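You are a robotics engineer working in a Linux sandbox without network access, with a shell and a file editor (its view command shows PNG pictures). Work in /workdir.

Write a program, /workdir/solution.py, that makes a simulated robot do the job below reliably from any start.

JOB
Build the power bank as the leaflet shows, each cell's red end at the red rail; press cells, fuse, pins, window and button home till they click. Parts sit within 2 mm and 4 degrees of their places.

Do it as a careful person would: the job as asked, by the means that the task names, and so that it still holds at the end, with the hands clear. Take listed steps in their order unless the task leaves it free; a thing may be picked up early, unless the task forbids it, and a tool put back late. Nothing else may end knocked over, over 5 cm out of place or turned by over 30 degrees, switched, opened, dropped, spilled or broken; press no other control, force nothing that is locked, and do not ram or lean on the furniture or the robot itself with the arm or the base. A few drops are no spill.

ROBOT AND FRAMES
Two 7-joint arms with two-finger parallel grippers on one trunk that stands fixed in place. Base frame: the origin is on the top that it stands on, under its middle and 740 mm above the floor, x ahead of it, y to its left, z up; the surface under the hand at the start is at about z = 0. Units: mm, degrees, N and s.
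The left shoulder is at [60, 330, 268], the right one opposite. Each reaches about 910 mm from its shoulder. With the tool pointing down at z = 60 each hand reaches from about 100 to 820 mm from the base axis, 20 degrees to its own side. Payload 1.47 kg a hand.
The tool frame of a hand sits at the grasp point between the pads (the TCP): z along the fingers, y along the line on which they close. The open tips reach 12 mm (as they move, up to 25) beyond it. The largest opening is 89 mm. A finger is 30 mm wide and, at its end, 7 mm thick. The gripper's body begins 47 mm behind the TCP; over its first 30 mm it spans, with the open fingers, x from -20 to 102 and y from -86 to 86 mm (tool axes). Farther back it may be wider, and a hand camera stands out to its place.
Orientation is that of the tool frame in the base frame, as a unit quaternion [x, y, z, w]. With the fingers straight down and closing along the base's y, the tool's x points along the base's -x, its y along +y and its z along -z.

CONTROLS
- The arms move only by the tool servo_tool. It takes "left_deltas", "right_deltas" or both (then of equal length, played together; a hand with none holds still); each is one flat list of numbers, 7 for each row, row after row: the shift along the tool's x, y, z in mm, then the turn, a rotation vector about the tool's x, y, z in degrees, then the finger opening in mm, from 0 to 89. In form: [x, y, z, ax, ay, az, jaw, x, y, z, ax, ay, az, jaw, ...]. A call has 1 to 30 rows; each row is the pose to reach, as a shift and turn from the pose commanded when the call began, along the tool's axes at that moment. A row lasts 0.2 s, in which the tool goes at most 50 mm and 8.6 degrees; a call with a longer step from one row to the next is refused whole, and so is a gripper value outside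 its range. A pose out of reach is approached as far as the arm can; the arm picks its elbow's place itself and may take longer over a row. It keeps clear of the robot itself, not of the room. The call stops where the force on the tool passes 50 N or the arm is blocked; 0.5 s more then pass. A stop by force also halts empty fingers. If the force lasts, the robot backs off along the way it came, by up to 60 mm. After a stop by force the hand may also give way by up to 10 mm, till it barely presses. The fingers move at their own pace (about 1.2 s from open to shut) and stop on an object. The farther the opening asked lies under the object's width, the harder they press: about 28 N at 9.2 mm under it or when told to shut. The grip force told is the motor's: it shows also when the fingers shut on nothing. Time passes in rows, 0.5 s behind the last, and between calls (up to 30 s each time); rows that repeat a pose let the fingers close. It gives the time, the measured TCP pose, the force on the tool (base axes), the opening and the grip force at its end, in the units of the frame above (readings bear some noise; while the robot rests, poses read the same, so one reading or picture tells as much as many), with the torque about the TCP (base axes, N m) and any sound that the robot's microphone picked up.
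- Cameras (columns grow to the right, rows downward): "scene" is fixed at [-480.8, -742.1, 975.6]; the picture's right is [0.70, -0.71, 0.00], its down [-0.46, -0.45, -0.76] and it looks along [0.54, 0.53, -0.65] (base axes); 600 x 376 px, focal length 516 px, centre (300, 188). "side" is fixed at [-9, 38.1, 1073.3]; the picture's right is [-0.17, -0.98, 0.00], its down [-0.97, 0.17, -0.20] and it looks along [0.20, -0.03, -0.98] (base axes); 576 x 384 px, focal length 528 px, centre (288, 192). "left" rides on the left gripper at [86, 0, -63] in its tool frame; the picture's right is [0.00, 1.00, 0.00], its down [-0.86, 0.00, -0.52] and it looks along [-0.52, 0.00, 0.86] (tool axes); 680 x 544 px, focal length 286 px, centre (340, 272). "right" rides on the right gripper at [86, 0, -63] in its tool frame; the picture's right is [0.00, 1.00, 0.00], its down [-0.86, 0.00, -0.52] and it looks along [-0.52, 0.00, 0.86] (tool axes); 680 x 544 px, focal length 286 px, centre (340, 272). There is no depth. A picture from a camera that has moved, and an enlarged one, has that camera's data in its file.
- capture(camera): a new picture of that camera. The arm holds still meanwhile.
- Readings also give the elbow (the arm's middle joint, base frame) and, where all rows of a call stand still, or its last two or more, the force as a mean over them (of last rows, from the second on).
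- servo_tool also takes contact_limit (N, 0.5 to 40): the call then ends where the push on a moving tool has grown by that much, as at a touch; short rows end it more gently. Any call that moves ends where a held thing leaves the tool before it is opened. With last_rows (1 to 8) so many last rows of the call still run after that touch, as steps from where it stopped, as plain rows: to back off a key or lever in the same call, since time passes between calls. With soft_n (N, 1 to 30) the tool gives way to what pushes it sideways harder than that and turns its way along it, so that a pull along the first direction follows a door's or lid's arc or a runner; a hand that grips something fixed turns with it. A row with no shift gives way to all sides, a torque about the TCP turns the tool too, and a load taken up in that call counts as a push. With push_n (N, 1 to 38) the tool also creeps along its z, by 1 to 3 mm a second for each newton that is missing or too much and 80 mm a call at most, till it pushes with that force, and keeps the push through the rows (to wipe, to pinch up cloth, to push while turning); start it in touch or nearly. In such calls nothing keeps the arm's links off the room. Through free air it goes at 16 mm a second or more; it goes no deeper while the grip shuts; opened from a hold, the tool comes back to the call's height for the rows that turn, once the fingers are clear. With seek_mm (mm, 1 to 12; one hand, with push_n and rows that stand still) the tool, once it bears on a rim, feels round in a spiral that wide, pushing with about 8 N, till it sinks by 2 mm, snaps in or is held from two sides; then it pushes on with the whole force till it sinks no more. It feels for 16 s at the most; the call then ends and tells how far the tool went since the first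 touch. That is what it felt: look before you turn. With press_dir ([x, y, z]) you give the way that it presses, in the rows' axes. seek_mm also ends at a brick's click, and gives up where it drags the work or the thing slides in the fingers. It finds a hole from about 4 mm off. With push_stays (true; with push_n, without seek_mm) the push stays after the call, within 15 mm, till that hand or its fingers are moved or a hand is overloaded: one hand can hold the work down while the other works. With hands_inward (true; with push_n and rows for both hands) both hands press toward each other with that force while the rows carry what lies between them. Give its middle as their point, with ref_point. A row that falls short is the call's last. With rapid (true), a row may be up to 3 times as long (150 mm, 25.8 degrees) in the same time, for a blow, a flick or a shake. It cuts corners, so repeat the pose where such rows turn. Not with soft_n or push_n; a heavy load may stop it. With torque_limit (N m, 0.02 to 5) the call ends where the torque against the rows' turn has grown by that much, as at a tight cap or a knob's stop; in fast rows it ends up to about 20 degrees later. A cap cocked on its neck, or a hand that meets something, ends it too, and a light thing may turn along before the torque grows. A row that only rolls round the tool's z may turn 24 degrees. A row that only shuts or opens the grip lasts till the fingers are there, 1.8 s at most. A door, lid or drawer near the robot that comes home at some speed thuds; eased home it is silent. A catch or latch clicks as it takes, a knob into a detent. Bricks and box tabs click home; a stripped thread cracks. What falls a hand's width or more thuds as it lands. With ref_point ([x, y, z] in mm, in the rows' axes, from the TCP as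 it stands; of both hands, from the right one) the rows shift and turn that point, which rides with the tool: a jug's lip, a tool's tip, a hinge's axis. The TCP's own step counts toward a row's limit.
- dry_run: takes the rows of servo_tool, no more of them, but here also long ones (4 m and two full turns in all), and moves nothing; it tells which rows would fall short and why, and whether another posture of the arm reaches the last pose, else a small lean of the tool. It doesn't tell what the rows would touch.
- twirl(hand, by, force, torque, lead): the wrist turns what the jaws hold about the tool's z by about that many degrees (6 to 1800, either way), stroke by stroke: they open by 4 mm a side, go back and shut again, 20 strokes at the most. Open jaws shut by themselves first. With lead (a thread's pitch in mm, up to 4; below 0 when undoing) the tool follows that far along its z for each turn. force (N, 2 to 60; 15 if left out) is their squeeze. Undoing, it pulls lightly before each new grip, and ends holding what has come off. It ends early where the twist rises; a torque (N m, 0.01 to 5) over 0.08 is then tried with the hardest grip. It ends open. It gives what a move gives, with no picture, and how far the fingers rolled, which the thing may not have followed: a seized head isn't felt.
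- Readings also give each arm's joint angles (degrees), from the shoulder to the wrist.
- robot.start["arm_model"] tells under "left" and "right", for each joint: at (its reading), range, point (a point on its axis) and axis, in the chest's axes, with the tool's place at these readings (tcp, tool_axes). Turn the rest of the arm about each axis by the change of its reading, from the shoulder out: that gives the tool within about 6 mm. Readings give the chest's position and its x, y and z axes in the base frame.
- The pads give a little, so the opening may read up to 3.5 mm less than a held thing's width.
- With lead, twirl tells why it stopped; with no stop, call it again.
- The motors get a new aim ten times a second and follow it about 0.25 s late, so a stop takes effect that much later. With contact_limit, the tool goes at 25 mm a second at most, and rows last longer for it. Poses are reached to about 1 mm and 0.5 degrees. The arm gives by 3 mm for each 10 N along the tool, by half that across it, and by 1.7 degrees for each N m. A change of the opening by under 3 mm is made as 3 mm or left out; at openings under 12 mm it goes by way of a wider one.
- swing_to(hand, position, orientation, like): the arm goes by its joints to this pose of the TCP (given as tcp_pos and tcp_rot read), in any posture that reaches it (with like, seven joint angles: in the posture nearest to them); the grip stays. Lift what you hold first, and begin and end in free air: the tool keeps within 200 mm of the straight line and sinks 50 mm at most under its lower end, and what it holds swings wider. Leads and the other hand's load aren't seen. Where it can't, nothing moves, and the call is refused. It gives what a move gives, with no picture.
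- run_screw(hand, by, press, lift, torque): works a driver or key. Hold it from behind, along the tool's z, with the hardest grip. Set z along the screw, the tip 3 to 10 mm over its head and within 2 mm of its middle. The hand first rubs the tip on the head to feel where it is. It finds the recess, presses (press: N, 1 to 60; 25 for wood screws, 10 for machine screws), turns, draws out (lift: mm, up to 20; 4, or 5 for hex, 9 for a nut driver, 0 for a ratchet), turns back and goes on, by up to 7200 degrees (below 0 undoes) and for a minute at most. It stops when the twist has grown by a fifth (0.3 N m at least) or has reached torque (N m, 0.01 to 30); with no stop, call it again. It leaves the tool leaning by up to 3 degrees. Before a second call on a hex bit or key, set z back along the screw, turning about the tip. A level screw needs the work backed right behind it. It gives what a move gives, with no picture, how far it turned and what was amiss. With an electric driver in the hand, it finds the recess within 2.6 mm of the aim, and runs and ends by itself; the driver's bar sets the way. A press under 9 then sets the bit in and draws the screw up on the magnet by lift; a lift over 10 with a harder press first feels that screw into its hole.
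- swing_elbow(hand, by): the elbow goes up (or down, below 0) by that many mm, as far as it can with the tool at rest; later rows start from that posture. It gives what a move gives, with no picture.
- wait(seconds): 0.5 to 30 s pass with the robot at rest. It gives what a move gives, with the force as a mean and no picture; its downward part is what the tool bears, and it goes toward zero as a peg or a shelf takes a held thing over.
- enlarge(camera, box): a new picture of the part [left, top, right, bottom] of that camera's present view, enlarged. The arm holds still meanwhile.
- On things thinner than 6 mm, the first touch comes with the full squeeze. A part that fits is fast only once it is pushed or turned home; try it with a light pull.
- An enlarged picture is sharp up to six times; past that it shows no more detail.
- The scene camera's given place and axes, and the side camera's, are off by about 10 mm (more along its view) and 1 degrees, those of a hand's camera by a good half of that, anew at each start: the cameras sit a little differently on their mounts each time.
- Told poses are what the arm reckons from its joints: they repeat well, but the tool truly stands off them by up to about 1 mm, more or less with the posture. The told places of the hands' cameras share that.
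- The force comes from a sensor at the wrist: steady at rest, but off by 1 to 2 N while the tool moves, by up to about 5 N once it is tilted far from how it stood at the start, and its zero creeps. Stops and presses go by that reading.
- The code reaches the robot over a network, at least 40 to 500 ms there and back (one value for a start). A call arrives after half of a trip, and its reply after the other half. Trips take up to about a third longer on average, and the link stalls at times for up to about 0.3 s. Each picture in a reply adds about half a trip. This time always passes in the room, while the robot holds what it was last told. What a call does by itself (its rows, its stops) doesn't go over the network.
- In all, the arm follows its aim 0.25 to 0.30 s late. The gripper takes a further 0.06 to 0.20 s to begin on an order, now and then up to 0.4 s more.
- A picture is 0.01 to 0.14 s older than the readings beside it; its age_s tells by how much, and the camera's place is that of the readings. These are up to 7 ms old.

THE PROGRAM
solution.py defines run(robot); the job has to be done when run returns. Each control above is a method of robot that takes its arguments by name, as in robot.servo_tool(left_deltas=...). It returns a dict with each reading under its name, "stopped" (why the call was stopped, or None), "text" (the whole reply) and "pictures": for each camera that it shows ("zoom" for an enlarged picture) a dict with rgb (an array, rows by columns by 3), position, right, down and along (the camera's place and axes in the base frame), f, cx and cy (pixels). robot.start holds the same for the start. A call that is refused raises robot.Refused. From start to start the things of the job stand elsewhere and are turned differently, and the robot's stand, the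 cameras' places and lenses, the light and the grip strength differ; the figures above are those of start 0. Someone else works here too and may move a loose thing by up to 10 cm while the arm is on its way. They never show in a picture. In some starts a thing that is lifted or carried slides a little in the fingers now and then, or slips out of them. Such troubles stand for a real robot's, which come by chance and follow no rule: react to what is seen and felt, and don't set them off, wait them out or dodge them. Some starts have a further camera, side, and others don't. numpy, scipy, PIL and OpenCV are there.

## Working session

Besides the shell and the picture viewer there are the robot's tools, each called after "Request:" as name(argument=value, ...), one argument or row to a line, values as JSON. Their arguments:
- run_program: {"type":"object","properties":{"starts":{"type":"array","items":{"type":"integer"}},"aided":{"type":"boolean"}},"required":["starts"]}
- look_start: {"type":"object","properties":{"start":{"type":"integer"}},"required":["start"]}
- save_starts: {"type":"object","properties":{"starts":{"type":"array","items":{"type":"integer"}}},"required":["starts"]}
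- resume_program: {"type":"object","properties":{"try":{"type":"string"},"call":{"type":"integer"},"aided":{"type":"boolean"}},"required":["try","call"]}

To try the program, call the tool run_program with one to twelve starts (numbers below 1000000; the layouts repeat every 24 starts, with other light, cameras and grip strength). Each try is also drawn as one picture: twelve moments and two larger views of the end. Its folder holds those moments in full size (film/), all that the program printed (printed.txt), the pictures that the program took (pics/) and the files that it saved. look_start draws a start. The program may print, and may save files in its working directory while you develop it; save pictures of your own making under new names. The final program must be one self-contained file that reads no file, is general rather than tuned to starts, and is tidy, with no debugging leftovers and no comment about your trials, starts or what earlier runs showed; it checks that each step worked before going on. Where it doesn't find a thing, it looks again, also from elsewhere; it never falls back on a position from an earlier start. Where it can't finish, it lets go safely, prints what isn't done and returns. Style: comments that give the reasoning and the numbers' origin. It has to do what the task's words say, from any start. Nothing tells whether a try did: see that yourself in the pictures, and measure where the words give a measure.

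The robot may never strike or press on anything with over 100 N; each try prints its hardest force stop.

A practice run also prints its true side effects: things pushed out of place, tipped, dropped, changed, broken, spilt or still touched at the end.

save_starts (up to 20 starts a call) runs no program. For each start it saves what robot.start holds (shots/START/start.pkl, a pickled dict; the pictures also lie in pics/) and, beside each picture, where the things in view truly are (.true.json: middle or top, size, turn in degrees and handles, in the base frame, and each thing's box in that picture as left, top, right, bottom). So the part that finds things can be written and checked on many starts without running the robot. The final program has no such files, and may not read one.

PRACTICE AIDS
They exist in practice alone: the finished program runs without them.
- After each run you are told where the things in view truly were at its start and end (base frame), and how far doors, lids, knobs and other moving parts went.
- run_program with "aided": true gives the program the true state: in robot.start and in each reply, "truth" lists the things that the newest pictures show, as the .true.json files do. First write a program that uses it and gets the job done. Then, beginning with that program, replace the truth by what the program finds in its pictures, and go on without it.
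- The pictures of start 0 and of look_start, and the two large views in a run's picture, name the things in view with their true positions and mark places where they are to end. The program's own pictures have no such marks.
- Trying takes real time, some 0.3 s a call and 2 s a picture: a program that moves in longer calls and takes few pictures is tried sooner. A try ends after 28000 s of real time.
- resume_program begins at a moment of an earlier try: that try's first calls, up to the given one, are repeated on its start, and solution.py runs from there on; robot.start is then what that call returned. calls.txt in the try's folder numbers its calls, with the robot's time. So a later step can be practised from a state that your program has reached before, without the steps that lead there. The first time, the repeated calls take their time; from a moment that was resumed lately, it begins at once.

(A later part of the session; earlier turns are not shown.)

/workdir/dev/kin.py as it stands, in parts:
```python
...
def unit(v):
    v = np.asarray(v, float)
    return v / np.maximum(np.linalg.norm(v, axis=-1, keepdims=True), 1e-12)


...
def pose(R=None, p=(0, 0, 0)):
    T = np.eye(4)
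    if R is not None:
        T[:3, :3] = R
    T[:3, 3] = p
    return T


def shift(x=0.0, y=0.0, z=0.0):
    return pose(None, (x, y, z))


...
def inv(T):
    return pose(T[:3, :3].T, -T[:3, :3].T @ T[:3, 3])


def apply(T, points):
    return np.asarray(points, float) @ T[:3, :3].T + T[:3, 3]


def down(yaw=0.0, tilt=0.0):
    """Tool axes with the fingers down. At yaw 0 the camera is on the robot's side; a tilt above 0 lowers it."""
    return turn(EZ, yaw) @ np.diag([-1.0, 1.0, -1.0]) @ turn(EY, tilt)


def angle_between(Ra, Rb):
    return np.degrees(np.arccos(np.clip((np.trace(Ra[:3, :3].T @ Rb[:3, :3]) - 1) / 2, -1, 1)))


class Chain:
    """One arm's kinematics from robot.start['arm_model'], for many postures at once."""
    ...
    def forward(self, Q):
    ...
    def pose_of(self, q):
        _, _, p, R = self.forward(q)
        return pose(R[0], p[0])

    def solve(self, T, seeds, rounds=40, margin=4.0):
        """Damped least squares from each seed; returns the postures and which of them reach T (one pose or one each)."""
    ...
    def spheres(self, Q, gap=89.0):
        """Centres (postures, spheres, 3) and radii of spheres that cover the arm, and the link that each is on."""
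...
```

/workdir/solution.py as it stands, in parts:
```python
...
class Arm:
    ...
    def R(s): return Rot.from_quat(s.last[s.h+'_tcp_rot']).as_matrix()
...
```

View /tmp/a.png

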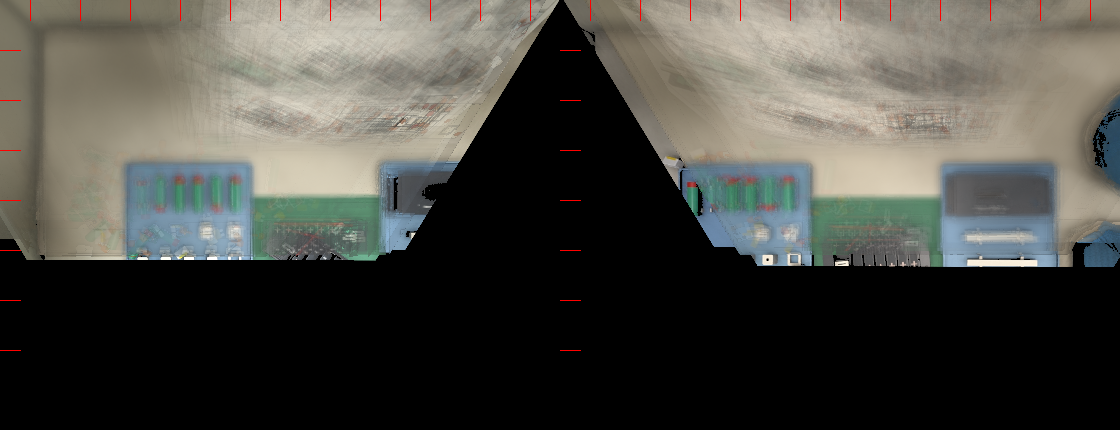

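```bash
cd /workdir; cat > dev/arm.py <<'E'
#IMPORTS
from kin import *
#END

# The room, as the arms' spheres may use it. The left forearm starts almost against the side wall.
SIDE_WALL_Y, BACK_WALL_X = 492.0, 635.0
SHELF_X, SHELF_Z = 415.0, 640.0
LEAFLET_FOOT_X, LEAFLET_LEAN, LEAFLET_TOP = 412.0, 0.55, 280.0
LEAFLET_Y = (-350.0, 240.0)
FIXTURES = [((0, 0, 0), (0, 0, 60), 52), ((-80, 0, 105), (55, 0, 105), 36), ((-10, 0, 110), (-330, 0, 900), 28),
            ((380, -570, 10), (330, -640, 10), 110)]


class Failed(Exception):
    """A step that didn't work."""


def to_segment(points, a, b):
    a, b = np.asarray(a, float), np.asarray(b, float)
    t = np.clip((points - a) @ (b - a) / max((b - a) @ (b - a), 1e-9), 0, 1)
    return np.linalg.norm(points - a - t[..., None] * (b - a), axis=-1)


class Arm:
    def __init__(self, rig, name):
        self.rig, self.robot, self.name = rig, rig.robot, name
        self.chain = Chain(self.robot.start, name)
        self.jaw = 89.0
        self.other = None
        _, self.radii, self.link = self.chain.spheres(self.chain.at)
        i, j = self.link[:, None], self.link[None]
        self.pairs = np.nonzero((i - j >= 3) & (j != 5) | (i >= 7) & (j == 5))
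        self.random = np.random.default_rng(1)

    def read(self, what):
        return np.array(self.rig.reply[f'{self.name}_{what}'], float)

    @property
    def T(self):
        return pose(Rotation.from_quat(self.read('tcp_rot')).as_matrix(), self.read('tcp_pos'))

    @property
    def q(self):
        return self.read('joint angles')

    @property
    def gap(self):
        return float(self.read('finger_gap'))

    def clearance(self, Q, floor=None, other=None, near=False):
        """The least room in mm that each posture leaves. The hand counts against the table only if a floor height is
        given, and not against the other hand if near. other: the other arm's posture, or False to leave it out."""
        C, r, link = self.chain.spheres(Q, self.jaw)
        x, y, z = C[..., 0], C[..., 1], C[..., 2]
        hand = link >= 7
        leaflet = np.maximum.reduce([(LEAFLET_FOOT_X + LEAFLET_LEAN * z - x) / np.hypot(1, LEAFLET_LEAN),
                                     z - LEAFLET_TOP, LEAFLET_Y[0] - y, y - LEAFLET_Y[1]])
        shelf = np.hypot(np.maximum(SHELF_X - x, 0), np.maximum(SHELF_Z - z, 0))
        table = np.where(hand, 1e3 if floor is None else z - floor + 15, z - 35)
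        if floor is None:
            leaflet = np.where(link == 8, 1e3, leaflet + 15 * hand)
        room = [SIDE_WALL_Y - y, BACK_WALL_X - x, leaflet, shelf, table]
        room += [to_segment(C, a, b) - radius for a, b, radius in FIXTURES]
        least = (np.minimum.reduce(room) - r)[:, link > 0].min(axis=1)
        i, j = self.pairs
        least = np.minimum(least, (np.linalg.norm(C[:, i] - C[:, j], axis=2) - r[i] - r[j]).min(axis=1))
        if other is not False:
            D, s, their = self.other.chain.spheres(self.other.q if other is None else other, self.other.jaw)
            apart = np.sqrt(np.maximum((C ** 2).sum(2)[..., None] + (D[0] ** 2).sum(1) - 2 * C @ D[0].T, 0)) - r[:, None] - s
            if near:
                apart[:, (link[:, None] >= 7) & (their >= 7) & ((link[:, None] == 8) | (their == 8))] = 1e3
            least = np.minimum(least, apart.min(axis=(1, 2)))
        return least

    def seeds(self, n):
        Q = self.random.uniform((-20, -70, -110, 50, -110, 0, -175), (130, 80, 110, 170, 110, 140, 175), (n, 7))
        Q[: n // 3, 4] = self.random.uniform(-175, 175, n // 3)
        Q[: n // 3, 5] = self.random.uniform(-90, 30, n // 3)
        Q[0] = self.q
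        Q[1:n // 6] = np.clip(self.q + self.random.normal(0, 15, (n // 6 - 1, 7)), self.chain.low, self.chain.high)
        return Q

    def postures(self, poses, tries=90, **how):
        """Postures at the first pose from which the tool can be servoed through the others, best first, with their costs."""
        Q, ok = self.chain.solve(poses[-1], self.seeds(tries), margin=7)
        Q = Q[ok]
        room, slack = np.full((2, len(Q)), 1e3)
        for k, T in enumerate(poses[::-1]):
            if not len(Q):
                return Q, room
            before = Q
            Q, ok = self.chain.solve(T, Q, rounds=15)
            ok &= np.abs(Q - before).max(axis=1) < 45
            room = np.minimum(room, self.clearance(Q, **how))
            slack = np.minimum(slack, np.minimum(Q - self.chain.low, self.chain.high - Q).min(axis=1))
            ok &= room > 8
            Q, room, slack = Q[ok], room[ok], slack[ok]
        cost = np.abs(Q - self.q) @ (1, 1, 0.7, 1, 0.6, 0.6, 0.25) / 4 + 3 * np.maximum(45 - room, 0) + 3 * np.maximum(22 - slack, 0)
        cost += np.maximum(35 - Q[:, 3], 0) * 2                    # a straight elbow is stiff to steer
        order = np.argsort(cost)
        return Q[order], cost[order]

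    def free(self, a, b, floor, need):
        n = int(np.abs(b - a).max() / 4) + 2
        room = self.clearance(np.linspace(a, b, n), floor)
        t = np.linspace(0, np.abs(b - a).max(), n)
        # an end that is tighter than asked may be left and reached, but not made tighter
        allowed = np.minimum(need, np.minimum(room[0] - 0.5 + 0.1 * t, room[-1] - 0.5 + 0.1 * t[::-1]))
        return bool((room >= allowed).all())

    def route(self, goal, floor):
        """Postures to go through, joint-straight, from here to the goal: two trees of random steps grown till they meet."""
        start = self.q
        if self.free(start, goal, floor, 14):
            return [goal]
        trees = [[(start, None)], [(goal, None)]]
        for k in range(1200):
            grown, facing = trees[k % 2], trees[1 - k % 2]
            aim = self.random.uniform(self.chain.low + 8, self.chain.high - 8)
            if k % 3:
                aim = np.clip(start + (goal - start) * self.random.random() + self.random.normal(0, 35, 7),
                              self.chain.low + 8, self.chain.high - 8)
            i = int(np.argmin([np.linalg.norm(q - aim) for q, _ in grown]))
            q = grown[i][0] + (aim - grown[i][0]) * min(1, 60 / np.linalg.norm(aim - grown[i][0]))
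            if self.clearance(q, floor)[0] < 14 or not self.free(grown[i][0], q, floor, 14):
                continue
            grown.append((q, i))
            j = int(np.argmin([np.linalg.norm(p - q) for p, _ in facing]))
            if not self.free(q, facing[j][0], floor, 14):
                continue
            halves = []
            for tree, i in zip(trees, (len(grown) - 1, j) if k % 2 == 0 else (j, len(grown) - 1)):
                halves.append([])
                while i is not None:
                    halves[-1].append(tree[i][0])
                    i = tree[i][1]
            path, short = halves[0][::-1] + halves[1], []
            while len(path) > 1:
                i = next((i for i in range(len(path) - 1, 1, -1) if self.free(path[0], path[i], floor, 14)), 1)
                path = path[i:]
                short.append(path[0])
            return short
        return None

    def swing(self, q, T=None):
        """Go joint-straight to q, in pieces short enough that the tool stays near a straight line, as swing_to asks."""
        start = self.q
        for pieces in range(1, 12):
            _, _, p, _ = self.chain.forward(np.linspace(start, q, 8 * pieces + 1))
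            parts = [p[8 * k: 8 * k + 9] for k in range(pieces)]
            if all(to_segment(s, s[0], s[-1]).max() < 120 and s[:, 2].min() > min(s[0, 2], s[-1, 2]) - 30 for s in parts):
                break
        for k in range(1, pieces + 1):
            via = start + (q - start) * k / pieces
            aim = T if k == pieces and T is not None else self.chain.pose_of(via)
            self.rig.call('swing_to', hand=self.name, position=aim[:3, 3].tolist(),
                          orientation=Rotation.from_matrix(aim[:3, :3]).as_quat().tolist(), like=via.tolist())
            if np.abs(self.q - via).max() > 3: print('SWING OFF', self.name, np.round(via), self.q - np.round(via))  #DEV

    def servo(self, poses, jaw=None, **options):
        if jaw is not None:
            self.jaw = float(np.clip(jaw, 0, 89))
        back, rows = inv(self.T), []
        for T in poses:
            step = back @ T
            rows += [*step[:3, 3], *Rotation.from_matrix(step[:3, :3]).as_rotvec(degrees=True), self.jaw]
        return self.rig.call('servo_tool', **{self.name + '_deltas': [float(v) for v in rows]}, **options)

    def line(self, T, jaw=None, step=25.0, **options):
        start = self.T
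        twist = Rotation.from_matrix(start[:3, :3].T @ T[:3, :3]).as_rotvec()
        way = T[:3, 3] - start[:3, 3]
        n = int(np.clip(np.ceil(max(np.linalg.norm(way) / step, np.degrees(np.linalg.norm(twist)) / 7)), 1, 30))
        return self.servo([pose(start[:3, :3] @ Rotation.from_rotvec(twist * k / n).as_matrix(), start[:3, 3] + way * k / n)
                           for k in range(1, n + 1)], jaw, **options)

    def travel(self, poses, floor=60.0, **how):
        Q, _ = self.postures(poses, **how)
        for q in Q[:4]:
            path = self.route(q, floor)
            if path is not None:
                for via in path:
                    self.swing(via, poses[0] if via is path[-1] else None)
                return
        raise Failed(f'no way for the {self.name} arm')


class Rig:
    def __init__(self, robot):
        self.robot, self.reply = robot, robot.start
        self.left, self.right = Arm(self, 'left'), Arm(self, 'right')
        self.left.other, self.right.other = self.right, self.left

    def call(self, control, **arguments):
        reply = getattr(self.robot, control)(**arguments)
        if 'left_tcp_pos' in reply:
            self.reply = reply
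        return reply
E
cat > dev/build.py <<'E'
import sys,re
out=''
for f in sys.argv[1:]:
    s=open(f'/workdir/dev/{f}.py').read()
    s=re.sub(r'#IMPORTS.*?#END\n','',s,flags=re.S)
    out+=s+'\n\n'
open('/workdir/solution.py','w').write(out)
E
cat > dev/util.py <<'E'
import pickle
np.set_printoptions(precision=2,suppress=True,linewidth=200)
def save(name,pic):
    pickle.dump(pic,open(name+'.pkl','wb')); cv2.imwrite(name+'.png',pic['rgb'][...,::-1])
KNOWN=('clock','left_','right_','chest','left joints','right joints')
def brief(r,h,tag=''):
    t=[l for l in r['text'].split('\n') if not l.startswith(KNOWN)]
    print(tag,round(r['clock'],1),h,r[h+'_tcp_pos'],r[h+'_joint angles'],'F',r[h+'_force'],'gap',r[h+'_finger_gap'],r[h+'_finger_force'],t or '')
def snap(arm,name,box=None):
    r=arm.rig.call('capture',camera=arm.name) if box is None else arm.rig.call('enlarge',camera=arm.name,box=[int(b) for b in box])
    p=dict(r['pictures'][arm.name if box is None else 'zoom']); p['T']=arm.T; p['gap']=arm.gap; p['hand']=arm.name; save(name,p); return p
E
cat > dev/x1.py <<'E'
def run(robot):
    rig=Rig(robot); L,R=rig.left,rig.right
    def err(a,T): 
        print('   err',a.T[:3,3]-T[:3,3],Rotation.from_matrix(a.T[:3,:3]@T[:3,:3].T).as_rotvec(degrees=True),'room',a.clearance(a.q), 'fk',a.chain.pose_of(a.q)[:3,3]-a.T[:3,3])
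    for a,p,yaw in [(R,(300,-330,120),0),(L,(300,200,120),0),(L,(330,370,120),90),(L,(220,300,120),150),(L,(200,-70,120),-90),(L,(250,250,200),0),(R,(200,-70,120),90),(R,(150,-70,120),180)]:
        T=pose(down(yaw),p); T2=shift(z=-60)@T
        try:
            Q,c=a.postures([T,T2]); print('plan',Q[:1],c[:3],len(Q))
            a.travel([T,T2]); brief(rig.reply,a.name,'swung'); err(a,T)
            print('   predicted',a.chain.solve(T2,a.q)[0])
            a.line(T2); brief(rig.reply,a.name,'down'); err(a,T2)
            for k in range(3):
                a.line(T2); err(a,T2)
            a.line(T); brief(rig.reply,a.name,'up')
        except (Failed,robot.Refused) as e: print('FAIL',e)
    T=R.T
    for k in range(12):
        rig.call('servo_tool',right_deltas=[0.3*(1 if k<6 else -1),0,0,0,0,0,89]); print(R.T[:3,3]-T[:3,3],R.read('tcp_rot'))
    print(rig.reply['text'])
E
python3 dev/build.py kin arm util x1
```

```text
(no output)
```

Request:
run_program(
  starts=[0],
)

```text
start 0: the program ran to its end; ended at 81 s after 63 calls; force stops 0; side effects: none; picture: runs/005_start0/film.png
truly, at the start (base frame, mm): power bank case middle [176.0, -70.0, 13.0], turned 54.0 degrees; socket board middle [267.0, 369.0, 8.0], turned -138.0 degrees; torch module middle [204.0, 199.0, 12.0], turned 125.0 degrees; cell pad middle [224.0, -310.0, 14.0], turned -90.0 degrees; cell pad middle [179.0, -310.0, 14.0], turned -90.0 degrees; power bank lid middle [306.0, -310.0, 18.0], turned -90.0 degrees; flat fuse middle [271.0, 44.0, 3.0], turned 157.0 degrees; round cell middle [222.0, 279.0, 13.0], turned -128.0 degrees; round cell middle [313.0, 239.0, 14.0], turned 90.0 degrees; round cell middle [313.0, 203.0, 14.0], turned -90.0 degrees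; round cell middle [313.0, 167.0, 14.0], turned -90.0 degrees; round cell middle [387.0, 154.0, 9.0], turned -1.0 degrees; round cell middle [313.0, 95.0, 14.0], turned -90.0 degrees; corner pin middle [372.0, 375.0, 7.0], turned 74.0 degrees; corner pin middle [140.0, 374.0, 7.0], turned -119.0 degrees; corner pin middle [136.0, 198.0, 7.0], turned 167.0 degrees
truly, at the end (base frame, mm): power bank case middle [176.0, -70.0, 13.0], turned 54.0 degrees; socket board middle [267.0, 369.0, 8.0], turned -138.0 degrees; torch module middle [204.0, 199.0, 12.0], turned 125.0 degrees; cell pad middle [224.0, -310.0, 14.0], turned -90.0 degrees; cell pad middle [179.0, -310.0, 14.0], turned -90.0 degrees; power bank lid middle [306.0, -310.0, 18.0], turned -90.0 degrees; flat fuse middle [271.0, 44.0, 3.0], turned 157.0 degrees; round cell middle [222.0, 279.0, 13.0], turned -128.0 degrees; round cell middle [313.0, 239.0, 14.0], turned 90.0 degrees; round cell middle [313.0, 203.0, 14.0], turned -90.0 degrees; round cell middle [313.0, 167.0, 14.0], turned -90.0 degrees; round cell middle [387.0, 154.0, 9.0], turned -1.0 degrees; round cell middle [313.0, 95.0, 14.0], turned -90.0 degrees; corner pin middle [372.0, 375.0, 7.0], turned 74.0 degrees; corner pin middle [140.0, 374.0, 7.0], turned -119.0 degrees; corner pin middle [136.0, 198.0, 7.0], turned 167.0 degrees
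] [ 0.16 -0.49 -0.16] room [45.25] fk [-0.22 -0.23  0.01]
   err [0.2 0.2 0.3] [ 0.08  0.24 -0.16] room [46.1] fk [ 0.22 -0.32 -0.04]
   err [-0.2  0.2 -0.5] [-0.32 -0.16  0.32] room [45.22] fk [ 0.18  0.38 -0.06]
up 60.2 right [199.9, -70.1, 120.4] [138.8, -81.0, -69.3, 153.7, -67.4, 90.5, -155.5] F [0.3, 0.3, -0.2] gap 88.7 0.0 
plan [[128.3  -53.45 -58.91 160.09 -49.24  65.25 109.58]] [75.47 77.02 96.13] 42
SWING OFF right [147. -87. -68. 157. -68.  96. 126.] [-3.2  6.3  0.8  0.4  2.5 -6.2 -3.2]
swung 66.5 right [150.3, -70.4, 119.9] [143.8, -80.7, -67.2, 157.4, -65.5, 89.8, 122.8] F [0.5, 0.1, -0.2] gap 88.7 0.0 
   err [ 0.3 -0.4 -0.1] [ 0.11 -0.    0.23] room [44.33] fk [0.05 0.15 0.18]
   predicted [[143.62 -80.04 -80.43 160.36 -77.68  83.83 124.16]]
down 67.7 right [149.9, -70.3, 60.2] [143.7, -80.0, -80.4, 160.3, -77.5, 84.0, 124.5] F [0.0, 0.1, -0.1] gap 88.7 0.0 
   err [-0.1 -0.3  0.2] [-0.23 -0.11 -0.34] room [36.05] fk [ 0.22 -0.42 -0.34]
   err [0.1 0.  0. ] [-0.   -0.11  0.23] room [34.72] fk [-0.48 -0.08 -0.03]
   err [-0.2  0.2  0.3] [ 0.34  0.34 -0.23] room [36.28] fk [ 0.35 -0.04 -0.26]
   err [-0.5  0.3  0.1] [-0.23 -0.23  0.34] room [35.1] fk [ 0.58  0.02 -0.22]
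up 71.4 right [149.8, -69.8, 119.7] [143.9, -80.7, -67.4, 157.3, -65.5, 89.7, 123.2] F [-0.1, 0.1, -0.1] gap 88.7 0.1 
[ 0.3 -0.1 -0.4] [ 1. -0. -0.  0.]
[ 2.  -0.5 -0.4] [ 1. -0. -0.  0.]
[ 1.9 -0.4 -0.4] [ 1. -0. -0.  0.]
[ 1.9 -0.5 -0.4] [ 1. -0. -0.  0.]
[ 1.9 -0.5 -0.4] [ 1. -0. -0.  0.]
[ 1.9 -0.5 -0.4] [ 1. -0. -0.  0.]
[ 1.9 -0.4 -0.4] [ 1. -0. -0.  0.]
[ 1.9 -0.4 -0.4] [ 1. -0. -0.  0.]
[ 1.9 -0.5 -0.4] [ 1. -0. -0.  0.]
[ 1.9 -0.4 -0.4] [ 1. -0. -0.  0.]
[ 0.1  0.2 -0.4] [ 1. -0. -0.  0.]
[ 0.3  0.2 -0.4] [ 1. -0. -0.  0.]
clock: 81.0
left_tcp_pos: [249.4, 250.1, 200.9]
left_tcp_rot: [0.001, 1.0, 0.0, 0.001]
left_force: [-0.5, 0.1, 0.0]
left_torque: [-0.02, -0.07, -0.01]
left_finger_gap: 88.7
left_finger_force: 0.1
left_joint angles: [116.0, 51.7, -128.5, 146.7, -140.6, -75.5, -37.7]
left_elbow: [5.1, 123.0, 475.0]
right_tcp_pos: [150.1, -69.6, 119.3]
right_tcp_rot: [1.0, -0.003, -0.001, 0.001]
right_force: [-0.1, 0.1, -0.4]
right_torque: [0.0, -0.03, 0.0]
right_finger_gap: 88.7
right_finger_force: 0.1
right_joint angles: [143.9, -80.5, -67.5, 157.3, -65.5, 89.7, 123.2]
right_elbow: [319.0, -458.9, 335.9]
right joints allow a turn about the tool's z of: [150.0, -300.0]
chest position: [0.2, -0.1, 268.0]
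chest axes: [[1.0, 0.0, 0.0], [0.0, 1.0, 0.0], [0.0, 0.0, 1.0]]
```

```bash
cd /workdir; cat $(ls -d runs/* | tail -1)/printed.txt
```

```text
plan [[  53.14  -64.15  -55.79  165.68  -51.21   72.7  -139.22]] [58.92 58.96 59.22] 63
swung 1.6 right [299.9, -329.9, 120.0] [54.0, -64.9, -56.5, 165.4, -51.7, 73.5, -138.8] F [-0.3, 0.2, -0.4] gap 88.7 0.1 
   err [-0.1  0.1  0. ] [ 0.23  0.23 -0.11] room [67.51] fk [ 0.29  0.15 -0.01]
   predicted [[  56.24  -56.73  -70.53  168.87  -64.29   61.02 -135.77]]
down 2.8 right [299.7, -329.7, 59.9] [56.5, -56.8, -70.5, 168.9, -64.5, 61.3, -135.4] F [-0.3, 0.0, -0.2] gap 88.7 0.0 
   err [-0.3  0.3 -0.1] [-0.34  0.    0.  ] room [67.51] fk [-0.11 -0.14 -0.11]
   err [ 0.4 -0.7 -0.2] [-0.23 -0.11  0.  ] room [67.51] fk [ 0.4  -0.65  0.18]
   err [-0.3  0.1 -0.1] [ 0.46 -0.11  0.  ] room [67.51] fk [ 0.1   0.19 -0.06]
   err [ 0.2 -0.1 -0.1] [-0.23 -0.11  0.  ] room [67.51] fk [ 0.02 -0.08 -0.08]
up 6.4 right [300.1, -329.8, 120.5] [53.3, -64.3, -55.9, 165.6, -51.2, 72.8, -139.1] F [-0.2, 0.0, -0.4] gap 88.7 0.1 
plan [[   0.47  -34.73   30.48  163.54   22.33   49.52 -168.64]] [ 79.   103.61 109.66] 20
swung 8.1 left [300.2, 200.3, 119.3] [3.8, -33.3, 26.6, 163.5, 19.4, 48.8, -166.4] F [-0.1, -0.1, -0.2] gap 88.7 0.1 
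   err [ 0.2  0.3 -0.7] [-0.11  0.34  0.23] room [54.38] fk [ 0.44 -0.28  0.38]
   predicted [[   2.3   -20.94   31.06  167.53   20.23   32.23 -165.65]]
down 9.3 left [300.0, 199.2, 60.6] [3.5, -20.9, 30.0, 167.6, 19.3, 32.0, -165.1] F [0.1, 0.4, 0.2] gap 88.7 0.2 
   err [ 0.  -0.8  0.6] [ 0.   -0.23 -0.34] room [52.42] fk [ 0.1  -0.28 -0.04]
   err [ 0.3  0.6 -0.4] [ 0.   -0.23  0.23] room [52.29] fk [ 0.62 -0.47  0.46]
   err [-0.5 -0.2  0.7] [ 0.46  0.   -0.34] room [52.82] fk [ 0.18  0.19 -0.22]
   err [ 0.3  0.7 -0.3] [-0.34  0.11  0.23] room [53.5] fk [ 0.3   0.01 -0.23]
up 12.9 left [299.8, 199.5, 120.0] [4.1, -33.7, 26.6, 163.7, 19.5, 48.7, -166.3] F [-0.2, -0.2, -0.2] gap 88.7 0.0 
plan [[ -37.03  -34.92   31.13  163.5    22.85   49.67 -115.93]] [47.63 49.9  51.52] 28
swung 14.8 left [329.9, 370.8, 120.3] [-35.9, -34.7, 29.7, 163.7, 22.1, 49.2, -115.1] F [0.1, -0.1, 0.1] gap 88.7 0.1 
   err [-0.1  0.8  0.3] [-0.08 -0.24  0.4 ] room [42.87] fk [ 0.45  0.   -0.01]
   predicted [[ -37.85  -21.63   34.94  167.36   22.97   32.75 -114.46]]
down 16.0 left [329.5, 368.9, 59.7] [-36.9, -21.2, 33.9, 167.2, 21.5, 33.0, -113.4] F [-0.2, 0.2, 0.0] gap 88.7 0.1 
   err [-0.5 -1.1 -0.3] [ 0.08  0.57 -0.32] room [41.19] fk [-0.19  0.3  -0.06]
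   err [ 0.3  0.3 -0.1] [ 0.08 -0.41 -0.32] room [41.72] fk [ 0.6  -0.45  0.38]
   err [ 0.2  0.4 -0.2] [-0.16  0.    0.16] room [40.48] fk [ 0.02 -0.64 -0.18]
   err [ 0.3  0.3 -0.2] [-0.16  0.    0.16] room [40.48] fk [-0.08 -0.54 -0.18]
up 19.6 left [329.0, 369.0, 121.1] [-35.6, -34.8, 29.9, 163.5, 21.6, 49.7, -114.6] F [0.1, 0.4, 0.0] gap 88.7 0.0 
plan [[ -24.42  -24.06   25.85  157.6  -165.48  -45.22  139.11]] [127.48 127.48 166.71] 5
SWING OFF left [ -25.  -24.   26.  158. -165.  -45.  139.] [-3.1 -0.7  2.7 -0.4  1.1 -0.6 -2.2]
swung 26.2 left [220.0, 300.2, 119.9] [-28.1, -24.7, 28.7, 157.6, -163.9, -45.6, 136.8] F [-0.1, -0.3, -0.1] gap 88.7 0.0 
   err [ 0.   0.2 -0.1] [ 0.14  0.08 -0.13] room [34.2] fk [ 0.4  -0.24  0.05]
   predicted [[ -31.28  -12.91   34.96  160.8  -165.44  -30.65  140.4 ]]
down 27.4 left [219.8, 298.8, 59.6] [-31.7, -12.9, 35.4, 160.8, -165.0, -30.6, 139.9] F [0.0, -0.1, -0.1] gap 88.7 0.1 
   err [-0.2 -1.2 -0.4] [-0.14 -0.08 -0.13] room [28.39] fk [0.41 0.05 0.12]
   err [-0.3  0.9  0.3] [-0.14 -0.08  0.34] room [28.44] fk [-0.06  0.36 -0.13]
   err [ 0.5 -0.3  0.1] [ 0.17  0.19 -0.02] room [28.57] fk [-0.   -0.13 -0.25]
   err [ 0.5 -0.1  0.2] [-0.06 -0.22 -0.13] room [28.76] fk [ 0.2   0.15 -0.19]
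up 31.3 left [219.9, 299.9, 120.1] [-28.0, -24.7, 28.6, 157.6, -163.9, -45.7, 136.7] F [0.5, -0.2, -0.3] gap 88.7 0.0 
plan [[-23.21  -8.28  93.48 135.53  11.82  44.59 151.82]] [63.02 67.8  69.15] 67
swung 35.9 left [199.8, -70.4, 120.1] [-66.0, -42.0, 115.4, 103.4, -137.4, -63.0, -56.0] F [0.1, 0.2, -0.1] gap 88.7 0.0 
   err [-0.2 -0.4  0.1] [-0.08 -0.24 -0.  ] room [60.22] fk [ 0.18  0.03 -0.17]
   predicted [[ -69.59  -45.96  121.01  106.43 -132.35  -56.5   -59.93]]
down 37.1 left [200.2, -69.7, 59.9] [-69.4, -46.6, 120.3, 106.3, -131.7, -57.2, -60.4] F [0.0, 0.1, 0.4] gap 88.7 0.0 
   err [ 0.2  0.3 -0.1] [0.16 0.16 0.08] room [46.19] fk [0.49 0.15 0.24]
   err [0.3 0.4 0.3] [0.08 0.08 0.08] room [45.81] fk [-0.14 -0.08 -0.05]
   err [-0.7 -0.4  0.2] [0.08 0.08 0.08] room [45.48] fk [-0.01  0.37 -0.06]
   err [-0.3 -0.2 -0.5] [-0.24 -0.24 -0.32] room [45.11] fk [ 0.31 -0.07  0.25]
up 40.8 left [200.9, -69.7, 120.7] [-65.6, -42.9, 113.9, 103.6, -136.0, -63.9, -57.3] F [-0.2, 0.1, 0.2] gap 88.7 0.0 
plan [[ 130.4    38.57 -132.59  144.51 -150.06  -66.93  -21.92]] [127.51 182.51 257.72] 10
SWING OFF left [  56.   20.  -48.  132. -139.  -71.  -44.] [-2.8 -1.2  3.3  0.1 -1.2  0.4  1.6]
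swung 48.0 left [249.6, 249.8, 199.9] [115.5, 52.1, -128.2, 146.8, -140.2, -75.7, -38.2] F [-0.1, 0.2, 0.0] gap 88.7 0.0 
   err [-0.4 -0.2 -0.1] [ 0.11  0.   -0.11] room [55.41] fk [ 0.47 -0.32 -0.01]
   predicted [[ 114.2    49.37 -120.16  153.39 -133.91  -65.69  -40.66]]
down 49.2 left [250.0, 249.8, 140.2] [114.5, 48.6, -119.9, 153.0, -134.5, -65.3, -39.8] F [0.0, 0.1, 0.2] gap 88.7 0.1 
   err [ 0.  -0.2  0.2] [ 0.11  0.23 -0.11] room [56.49] fk [ 0.05 -0.22 -0.13]
   err [ 0.  -0.1 -0.2] [-0.34 -0.23  0.46] room [56.54] fk [ 0.18 -0.24 -0.09]
   err [ 0.3  0.3 -0.2] [ 0.11  0.11 -0.11] room [56.22] fk [-0.12  0.09 -0.35]
   err [ 0.3  0.3 -0.3] [ 0.11  0.11 -0.11] room [56.2] fk [-0.03  0.29 -0.24]
up 52.8 left [249.4, 249.9, 201.3] [116.1, 51.8, -128.7, 146.8, -140.6, -75.5, -37.7] F [-0.1, 0.2, -0.1] gap 88.7 0.0 
plan [[ 143.25  -90.82  -69.06  152.89  -71.54  100.11 -152.36]] [42.68 53.04 53.92] 73
SWING OFF right [ 141.  -85.  -69.  153.  -69.   95. -154.] [-1.8  4.3 -0.4  0.6  1.5 -4.3 -1.3]
swung 55.4 right [200.0, -70.2, 119.7] [139.2, -80.7, -69.4, 153.6, -67.5, 90.7, -155.3] F [0.0, 0.1, -0.1] gap 88.7 0.0 
   err [ 0.  -0.2 -0.3] [-0.08 -0.08 -0.16] room [60.38] fk [ 0.31 -0.27 -0.2 ]
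   predicted [[ 138.91  -81.09  -81.67  156.43  -78.83   85.15 -154.48]]
down 56.6 right [199.7, -70.4, 59.9] [138.7, -81.1, -81.7, 156.4, -78.6, 85.1, -155.0] F [0.1, 0.0, -0.1] gap 88.7 0.1 
   err [-0.3 -0.4 -0.1] [0.   0.32 0.32] room [46.65] fk [ 0.49 -0.36  0.05]
   err [0.4 0.4 0.3] [ 0.16 -0.49 -0.16] room [45.25] fk [-0.22 -0.23  0.01]
   err [0.2 0.2 0.3] [ 0.08  0.24 -0.16] room [46.1] fk [ 0.22 -0.32 -0.04]
   err [-0.2  0.2 -0.5] [-0.32 -0.16  0.32] room [45.22] fk [ 0.18  0.38 -0.06]
up 60.2 right [199.9, -70.1, 120.4] [138.8, -81.0, -69.3, 153.7, -67.4, 90.5, -155.5] F [0.3, 0.3, -0.2] gap 88.7 0.0 
plan [[128.3  -53.45 -58.91 160.09 -49.24  65.25 109.58]] [75.47 77.02 96.13] 42
SWING OFF right [147. -87. -68. 157. -68.  96. 126.] [-3.2  6.3  0.8  0.4  2.5 -6.2 -3.2]
swung 66.5 right [150.3, -70.4, 119.9] [143.8, -80.7, -67.2, 157.4, -65.5, 89.8, 122.8] F [0.5, 0.1, -0.2] gap 88.7 0.0 
   err [ 0.3 -0.4 -0.1] [ 0.11 -0.    0.23] room [44.33] fk [0.05 0.15 0.18]
   predicted [[143.62 -80.04 -80.43 160.36 -77.68  83.83 124.16]]
down 67.7 right [149.9, -70.3, 60.2] [143.7, -80.0, -80.4, 160.3, -77.5, 84.0, 124.5] F [0.0, 0.1, -0.1] gap 88.7 0.0 
   err [-0.1 -0.3  0.2] [-0.23 -0.11 -0.34] room [36.05] fk [ 0.22 -0.42 -0.34]
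   err [0.1 0.  0. ] [-0.   -0.11  0.23] room [34.72] fk [-0.48 -0.08 -0.03]
   err [-0.2  0.2  0.3] [ 0.34  0.34 -0.23] room [36.28] fk [ 0.35 -0.04 -0.26]
   err [-0.5  0.3  0.1] [-0.23 -0.23  0.34] room [35.1] fk [ 0.58  0.02 -0.22]
up 71.4 right [149.8, -69.8, 119.7] [143.9, -80.7, -67.4, 157.3, -65.5, 89.7, 123.2] F [-0.1, 0.1, -0.1] gap 88.7 0.1 
[ 0.3 -0.1 -0.4] [ 1. -0. -0.  0.]
[ 2.  -0.5 -0.4] [ 1. -0. -0.  0.]
[ 1.9 -0.4 -0.4] [ 1. -0. -0.  0.]
[ 1.9 -0.5 -0.4] [ 1. -0. -0.  0.]
[ 1.9 -0.5 -0.4] [ 1. -0. -0.  0.]
[ 1.9 -0.5 -0.4] [ 1. -0. -0.  0.]
[ 1.9 -0.4 -0.4] [ 1. -0. -0.  0.]
[ 1.9 -0.4 -0.4] [ 1. -0. -0.  0.]
[ 1.9 -0.5 -0.4] [ 1. -0. -0.  0.]
[ 1.9 -0.4 -0.4] [ 1. -0. -0.  0.]
[ 0.1  0.2 -0.4] [ 1. -0. -0.  0.]
[ 0.3  0.2 -0.4] [ 1. -0. -0.  0.]
clock: 81.0
left_tcp_pos: [249.4, 250.1, 200.9]
left_tcp_rot: [0.001, 1.0, 0.0, 0.001]
left_force: [-0.5, 0.1, 0.0]
left_torque: [-0.02, -0.07, -0.01]
left_finger_gap: 88.7
left_finger_force: 0.1
left_joint angles: [116.0, 51.7, -128.5, 146.7, -140.6, -75.5, -37.7]
left_elbow: [5.1, 123.0, 475.0]
right_tcp_pos: [150.1, -69.6, 119.3]
right_tcp_rot: [1.0, -0.003, -0.001, 0.001]
right_force: [-0.1, 0.1, -0.4]
right_torque: [0.0, -0.03, 0.0]
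right_finger_gap: 88.7
right_finger_force: 0.1
right_joint angles: [143.9, -80.5, -67.5, 157.3, -65.5, 89.7, 123.2]
right_elbow: [319.0, -458.9, 335.9]
right joints allow a turn about the tool's z of: [150.0, -300.0]
chest position: [0.2, -0.1, 268.0]
chest axes: [[1.0, 0.0, 0.0], [0.0, 1.0, 0.0], [0.0, 0.0, 1.0]]
```

```bash
cd /workdir; cat >> dev/util.py <<'E'
import builtins
_log=open('log.txt','w')
def print(*a,**k): builtins.print(*a,**k,file=_log,flush=True)
E
cat > dev/x1.py <<'E'
def run(robot):
    rig=Rig(robot); L,R=rig.left,rig.right
    T=pose(down(90),(200,-70,100)); R.travel([T])
    last=None
    for ax in (0,2):
      c=0
      for k in range(50):
        d=0.15*(1 if k<30 else -1); c+=d; row=[0,0,0,0,0,0,89]; row[ax]=d
        rig.call('servo_tool',right_deltas=row)
        now=(inv(T)@R.T)[:3,3]
        if last is None or np.abs(now-last).max()>0.15: print(ax,round(c,2),now,R.q)
        last=now
    R.travel([T])
    print('out and back')
    for k in range(14):
        x=0.2*k
        rig.call('servo_tool',right_deltas=[0.2,0,-6,0,0,0,89, 0.2,0,0,0,0,0,89]); print(round(x+.2,1),(inv(T)@R.T)[:3,3],R.q)
    print('swing')
    for k in range(8):
        T2=T@shift(0.3*k); rig.call('swing_to',hand='right',position=T2[:3,3].tolist(),orientation=Rotation.from_matrix(T2[:3,:3]).as_quat().tolist(),like=R.q.tolist()); print(0.3*k,(inv(T)@R.T)[:3,3],R.q,rig.reply['clock'])
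E
python3 dev/build.py kin arm util x1
```

```text
(no output)
```

Request:
run_program(
  starts=[1],
)

```text
start 1: the program ran to its end; ended at 132 s after 124 calls; force stops 0; side effects: none; picture: runs/006_start1/film.png
truly, at the start (base frame, mm): power bank case middle [197.0, -123.0, 13.0], turned -8.0 degrees; socket board middle [171.0, 393.0, 8.0], turned -129.0 degrees; torch module middle [216.0, 266.0, 12.0], turned 81.0 degrees; cell pad middle [228.0, -312.0, 14.0], turned -90.0 degrees; cell pad middle [183.0, -312.0, 14.0], turned -90.0 degrees; power bank lid middle [310.0, -312.0, 18.0], turned -90.0 degrees; flat fuse middle [272.0, 6.0, 3.0], turned 108.0 degrees; round cell middle [313.0, 275.0, 14.0], turned -90.0 degrees; round cell middle [340.0, 331.0, 9.0], turned 73.0 degrees; round cell middle [313.0, 203.0, 14.0], turned -90.0 degrees; round cell middle [313.0, 167.0, 14.0], turned -90.0 degrees; round cell middle [313.0, 131.0, 14.0], turned 90.0 degrees; round cell middle [313.0, 95.0, 14.0], turned -90.0 degrees; corner pin middle [261.0, 359.0, 7.0], turned 88.0 degrees; corner pin middle [140.0, 204.0, 10.0], turned 144.0 degrees; corner pin middle [253.0, 164.0, 11.0], turned 172.0 degrees
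truly, at the end (base frame, mm): power bank case middle [197.0, -123.0, 13.0], turned -8.0 degrees; socket board middle [171.0, 393.0, 8.0], turned -129.0 degrees; torch module middle [216.0, 266.0, 12.0], turned 81.0 degrees; cell pad middle [228.0, -312.0, 14.0], turned -90.0 degrees; cell pad middle [183.0, -312.0, 14.0], turned -90.0 degrees; power bank lid middle [310.0, -312.0, 18.0], turned -90.0 degrees; flat fuse middle [272.0, 6.0, 3.0], turned 108.0 degrees; round cell middle [313.0, 275.0, 14.0], turned -90.0 degrees; round cell middle [340.0, 331.0, 9.0], turned 73.0 degrees; round cell middle [313.0, 203.0, 14.0], turned -90.0 degrees; round cell middle [313.0, 167.0, 14.0], turned -90.0 degrees; round cell middle [313.0, 131.0, 14.0], turned 90.0 degrees; round cell middle [313.0, 95.0, 14.0], turned -90.0 degrees; corner pin middle [261.0, 359.0, 7.0], turned 88.0 degrees; corner pin middle [140.0, 204.0, 10.0], turned 144.0 degrees; corner pin middle [253.0, 164.0, 11.0], turned 172.0 degrees
```

```bash
cd /workdir; cat $(ls -d runs/* | tail -1)/log.txt
```

```text
SWING OFF right [ 142.  -90.  -73.  154.  -75.   98. -153.] [-1.6  4.7 -0.3  0.7  1.9 -5.1 -1. ]
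0 0.15 [-0.1 -0.1  0.3] [ 140.3  -85.2  -73.3  154.6  -73.    92.9 -154. ]
0 0.9 [ 0.7 -0.1  0.1] [ 140.1  -85.3  -73.2  154.8  -73.    92.9 -154.1]
0 2.4 [ 1.8 -0.5  0.6] [ 139.8  -85.4  -73.2  154.9  -73.    92.9 -154.2]
0 3.9 [3.  0.5 0.3] [ 139.6  -85.4  -73.1  155.2  -72.9   92.9 -154.2]
0 3.3 [ 1.8 -0.4  0.4] [ 139.8  -85.3  -73.2  154.9  -73.    92.9 -154.2]
0 1.8 [ 0.7 -0.2  0.6] [ 140.1  -85.2  -73.3  154.8  -73.    92.8 -154.1]
2 1.8 [ 0.8 -0.2  1.7] [ 140.   -85.2  -73.5  154.9  -73.2   92.7 -154.1]
2 3.3 [ 0.9 -0.2  2.5] [ 140.   -85.2  -73.7  154.9  -73.4   92.6 -154.1]
2 2.85 [ 0.9 -0.2  1.8] [ 140.   -85.1  -73.5  154.9  -73.2   92.6 -154.1]
2 1.5 [ 0.9 -0.1  0.7] [ 140.   -85.1  -73.3  154.9  -73.    92.7 -154.1]
SWING OFF right [ 142.  -90.  -73.  154.  -75.   97. -153.] [-1.7  5.  -0.1  0.6  2.2 -4.3 -1. ]
out and back
0.2 [0.4 0.4 0.4] [ 140.1  -84.8  -73.3  154.8  -72.8   92.5 -154. ]
0.4 [0.  0.3 0.1] [ 140.1  -84.5  -73.2  154.7  -72.7   92.3 -154.1]
0.6 [1.2 0.  0.1] [ 139.7  -84.4  -73.2  154.9  -72.6   92.1 -154.3]
0.8 [ 0.4 -0.1 -0.3] [ 139.8  -84.1  -73.1  154.8  -72.4   91.8 -154.3]
1.0 [0.6 0.1 0.2] [ 140.   -84.8  -73.2  154.8  -72.7   92.5 -154.1]
1.2 [ 1.1 -0.2 -0.1] [ 139.8  -84.6  -73.1  154.8  -72.6   92.3 -154.2]
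1.4 [ 1.6 -0.2  0.3] [ 139.6  -84.5  -73.1  154.9  -72.6   92.1 -154.3]
1.6 [ 1.6  0.1 -0.2] [ 139.6  -84.2  -73.   154.9  -72.4   92.  -154.3]
1.8 [ 1.7 -0.2  0.5] [ 139.8  -84.9  -73.2  154.9  -72.8   92.6 -154.2]
2.0 [ 2.4  0.4 -0.1] [ 139.5  -84.7  -73.   155.1  -72.6   92.4 -154.3]
2.2 [1.9 0.  0.4] [ 139.6  -84.5  -73.2  155.   -72.6   92.1 -154.3]
2.4 [ 2.8 -0.2  0. ] [ 139.3  -84.4  -73.1  155.1  -72.4   92.  -154.5]
2.6 [ 2.8 -0.1  0.1] [ 139.5  -85.   -73.1  155.1  -72.7   92.6 -154.4]
2.8 [2.8 0.7 0.3] [ 139.5  -84.7  -73.1  155.2  -72.6   92.3 -154.3]
swing
0.0 [-0.3  0.2  0.1] [ 138.9  -80.4  -73.2  154.9  -71.    88.4 -155.2] 123.9
0.3 [0.5 0.1 0.2] [ 137.3  -76.3  -73.   155.3  -69.2   84.6 -156.4] 125.0
0.6 [0.6 0.  0.2] [ 136.   -72.6  -72.7  155.6  -67.5   81.2 -157.6] 126.2
0.8999999999999999 [0.7 0.  0.2] [ 134.7  -69.1  -72.4  155.9  -65.8   78.  -158.8] 127.3
1.2 [1.4 0.  0.1] [ 133.4  -66.3  -71.9  156.2  -64.4   75.5 -159.9] 128.3
1.5 [ 1.5 -0.1  0.2] [ 132.3  -63.5  -71.4  156.5  -62.8   73.  -161. ] 129.4
1.7999999999999998 [ 1.4 -0.1  0. ] [ 131.   -60.7  -70.8  156.8  -61.2   70.4 -162.2] 130.5
2.1 [2.3 0.2 0.3] [ 129.6  -57.9  -70.   157.1  -59.5   68.  -163.6] 131.6
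```

```bash
cd /workdir; python3 - <<'E'
s=open('dev/arm.py').read()
s=s.replace('''        self.other = None
''','''        self.other = None
        self.aim = self.T                                           # the pose last commanded
''')
s=s.replace('''            if np.abs(self.q - via).max() > 3:''','''            self.aim = aim
            self.follow()
            if np.abs(self.q - via).max() > 8:''')
s=s.replace('''        back, rows = inv(self.T), []''','''        back, rows = inv(self.aim), []''')
s=s.replace('''        return self.rig.call('servo_tool', **{self.name + '_deltas': [float(v) for v in rows]}, **options)
''','''        reply = self.rig.call('servo_tool', **{self.name + '_deltas': [float(v) for v in rows]}, **options)
        self.aim = self.T if reply['stopped'] else poses[-1]
        return reply

    def follow(self):
        if np.linalg.norm(self.T[:3, 3] - self.aim[:3, 3]) > 2 or angle_between(self.T, self.aim) > 1:
            self.aim = self.T
''')
s=s.replace("        start = self.T\n        twist","        start = self.aim\n        twist")
open('dev/arm.py','w').write(s)
E
cat >> dev/util.py <<'E'
def project(pic,P):
    d=np.asarray(P,float)-pic['position']; z=d@pic['along']
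    return np.stack([pic['cx']+pic['f']*(d@pic['right'])/z, pic['cy']+pic['f']*(d@pic['down'])/z],-1)
CAM=pose(np.array([[0,1,0],[-0.857,0,-0.515],[-0.515,0,0.857]]).T,(86,0,-63))
def zoomon(arm,name,P,mm):
    c=apply(inv(arm.T@CAM),P); u,v=340+286*c[0]/c[2],272+286*c[1]/c[2]; w=min(680,max(114,286*mm/c[2])); h=w*0.8
    u=np.clip(u,w/2,680-w/2); v=np.clip(v,h/2,544-h/2)
    return snap(arm,name,[u-w/2,v-h/2,u+w/2,v+h/2])
def viewpose(P,yaw,tilt,dist,v=-0.2):
    """tool pose whose camera sees P at that distance, a bit above the picture's middle"""
    R=down(yaw,tilt); d=apply(CAM,unit([0,v,1])*dist); return pose(R,np.array(P,float)-R@d)
E
cat > dev/x1.py <<'E'
def run(robot):
    rig=Rig(robot); L,R=rig.left,rig.right
    tr={t['name']:t for t in robot.start['truth']}
    C=np.array(tr['power bank case']['centre'])
    for a,p,park in ((R,(330,-120,110),(300,-400,150)),(L,(330,250,110),(300,300,150))):
        a.travel([pose(down(0,-10),p)])
        for g in (89,40,14,0):
            a.servo([a.aim],jaw=g); snap(a,f'{a.name}_f{g}')
            if g==89:
                snap(a,f'{a.name}_f{g}a',[0,300,305,544]); snap(a,f'{a.name}_f{g}b',[375,300,680,544])
            else: snap(a,f'{a.name}_f{g}a',[170,272,510,544])
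            brief(rig.reply,a.name)
        a.servo([a.aim],jaw=89)
        k=0
        for yaw,tilt in ((0,0),(0,30),(60,0),(120,10),(180,0),(180,30),(-120,10),(-60,0)):
            try:
                a.travel([viewpose(C,yaw,tilt,220)]); zoomon(a,f'{a.name}_case{k}',C,250); k+=1
            except (Failed,robot.Refused) as e: print('FAIL',yaw,tilt,e)
        a.travel([pose(down(0),park)])
    brief(rig.reply,'left')
E
python3 dev/build.py kin arm util x1
```

```text
(no output)
```

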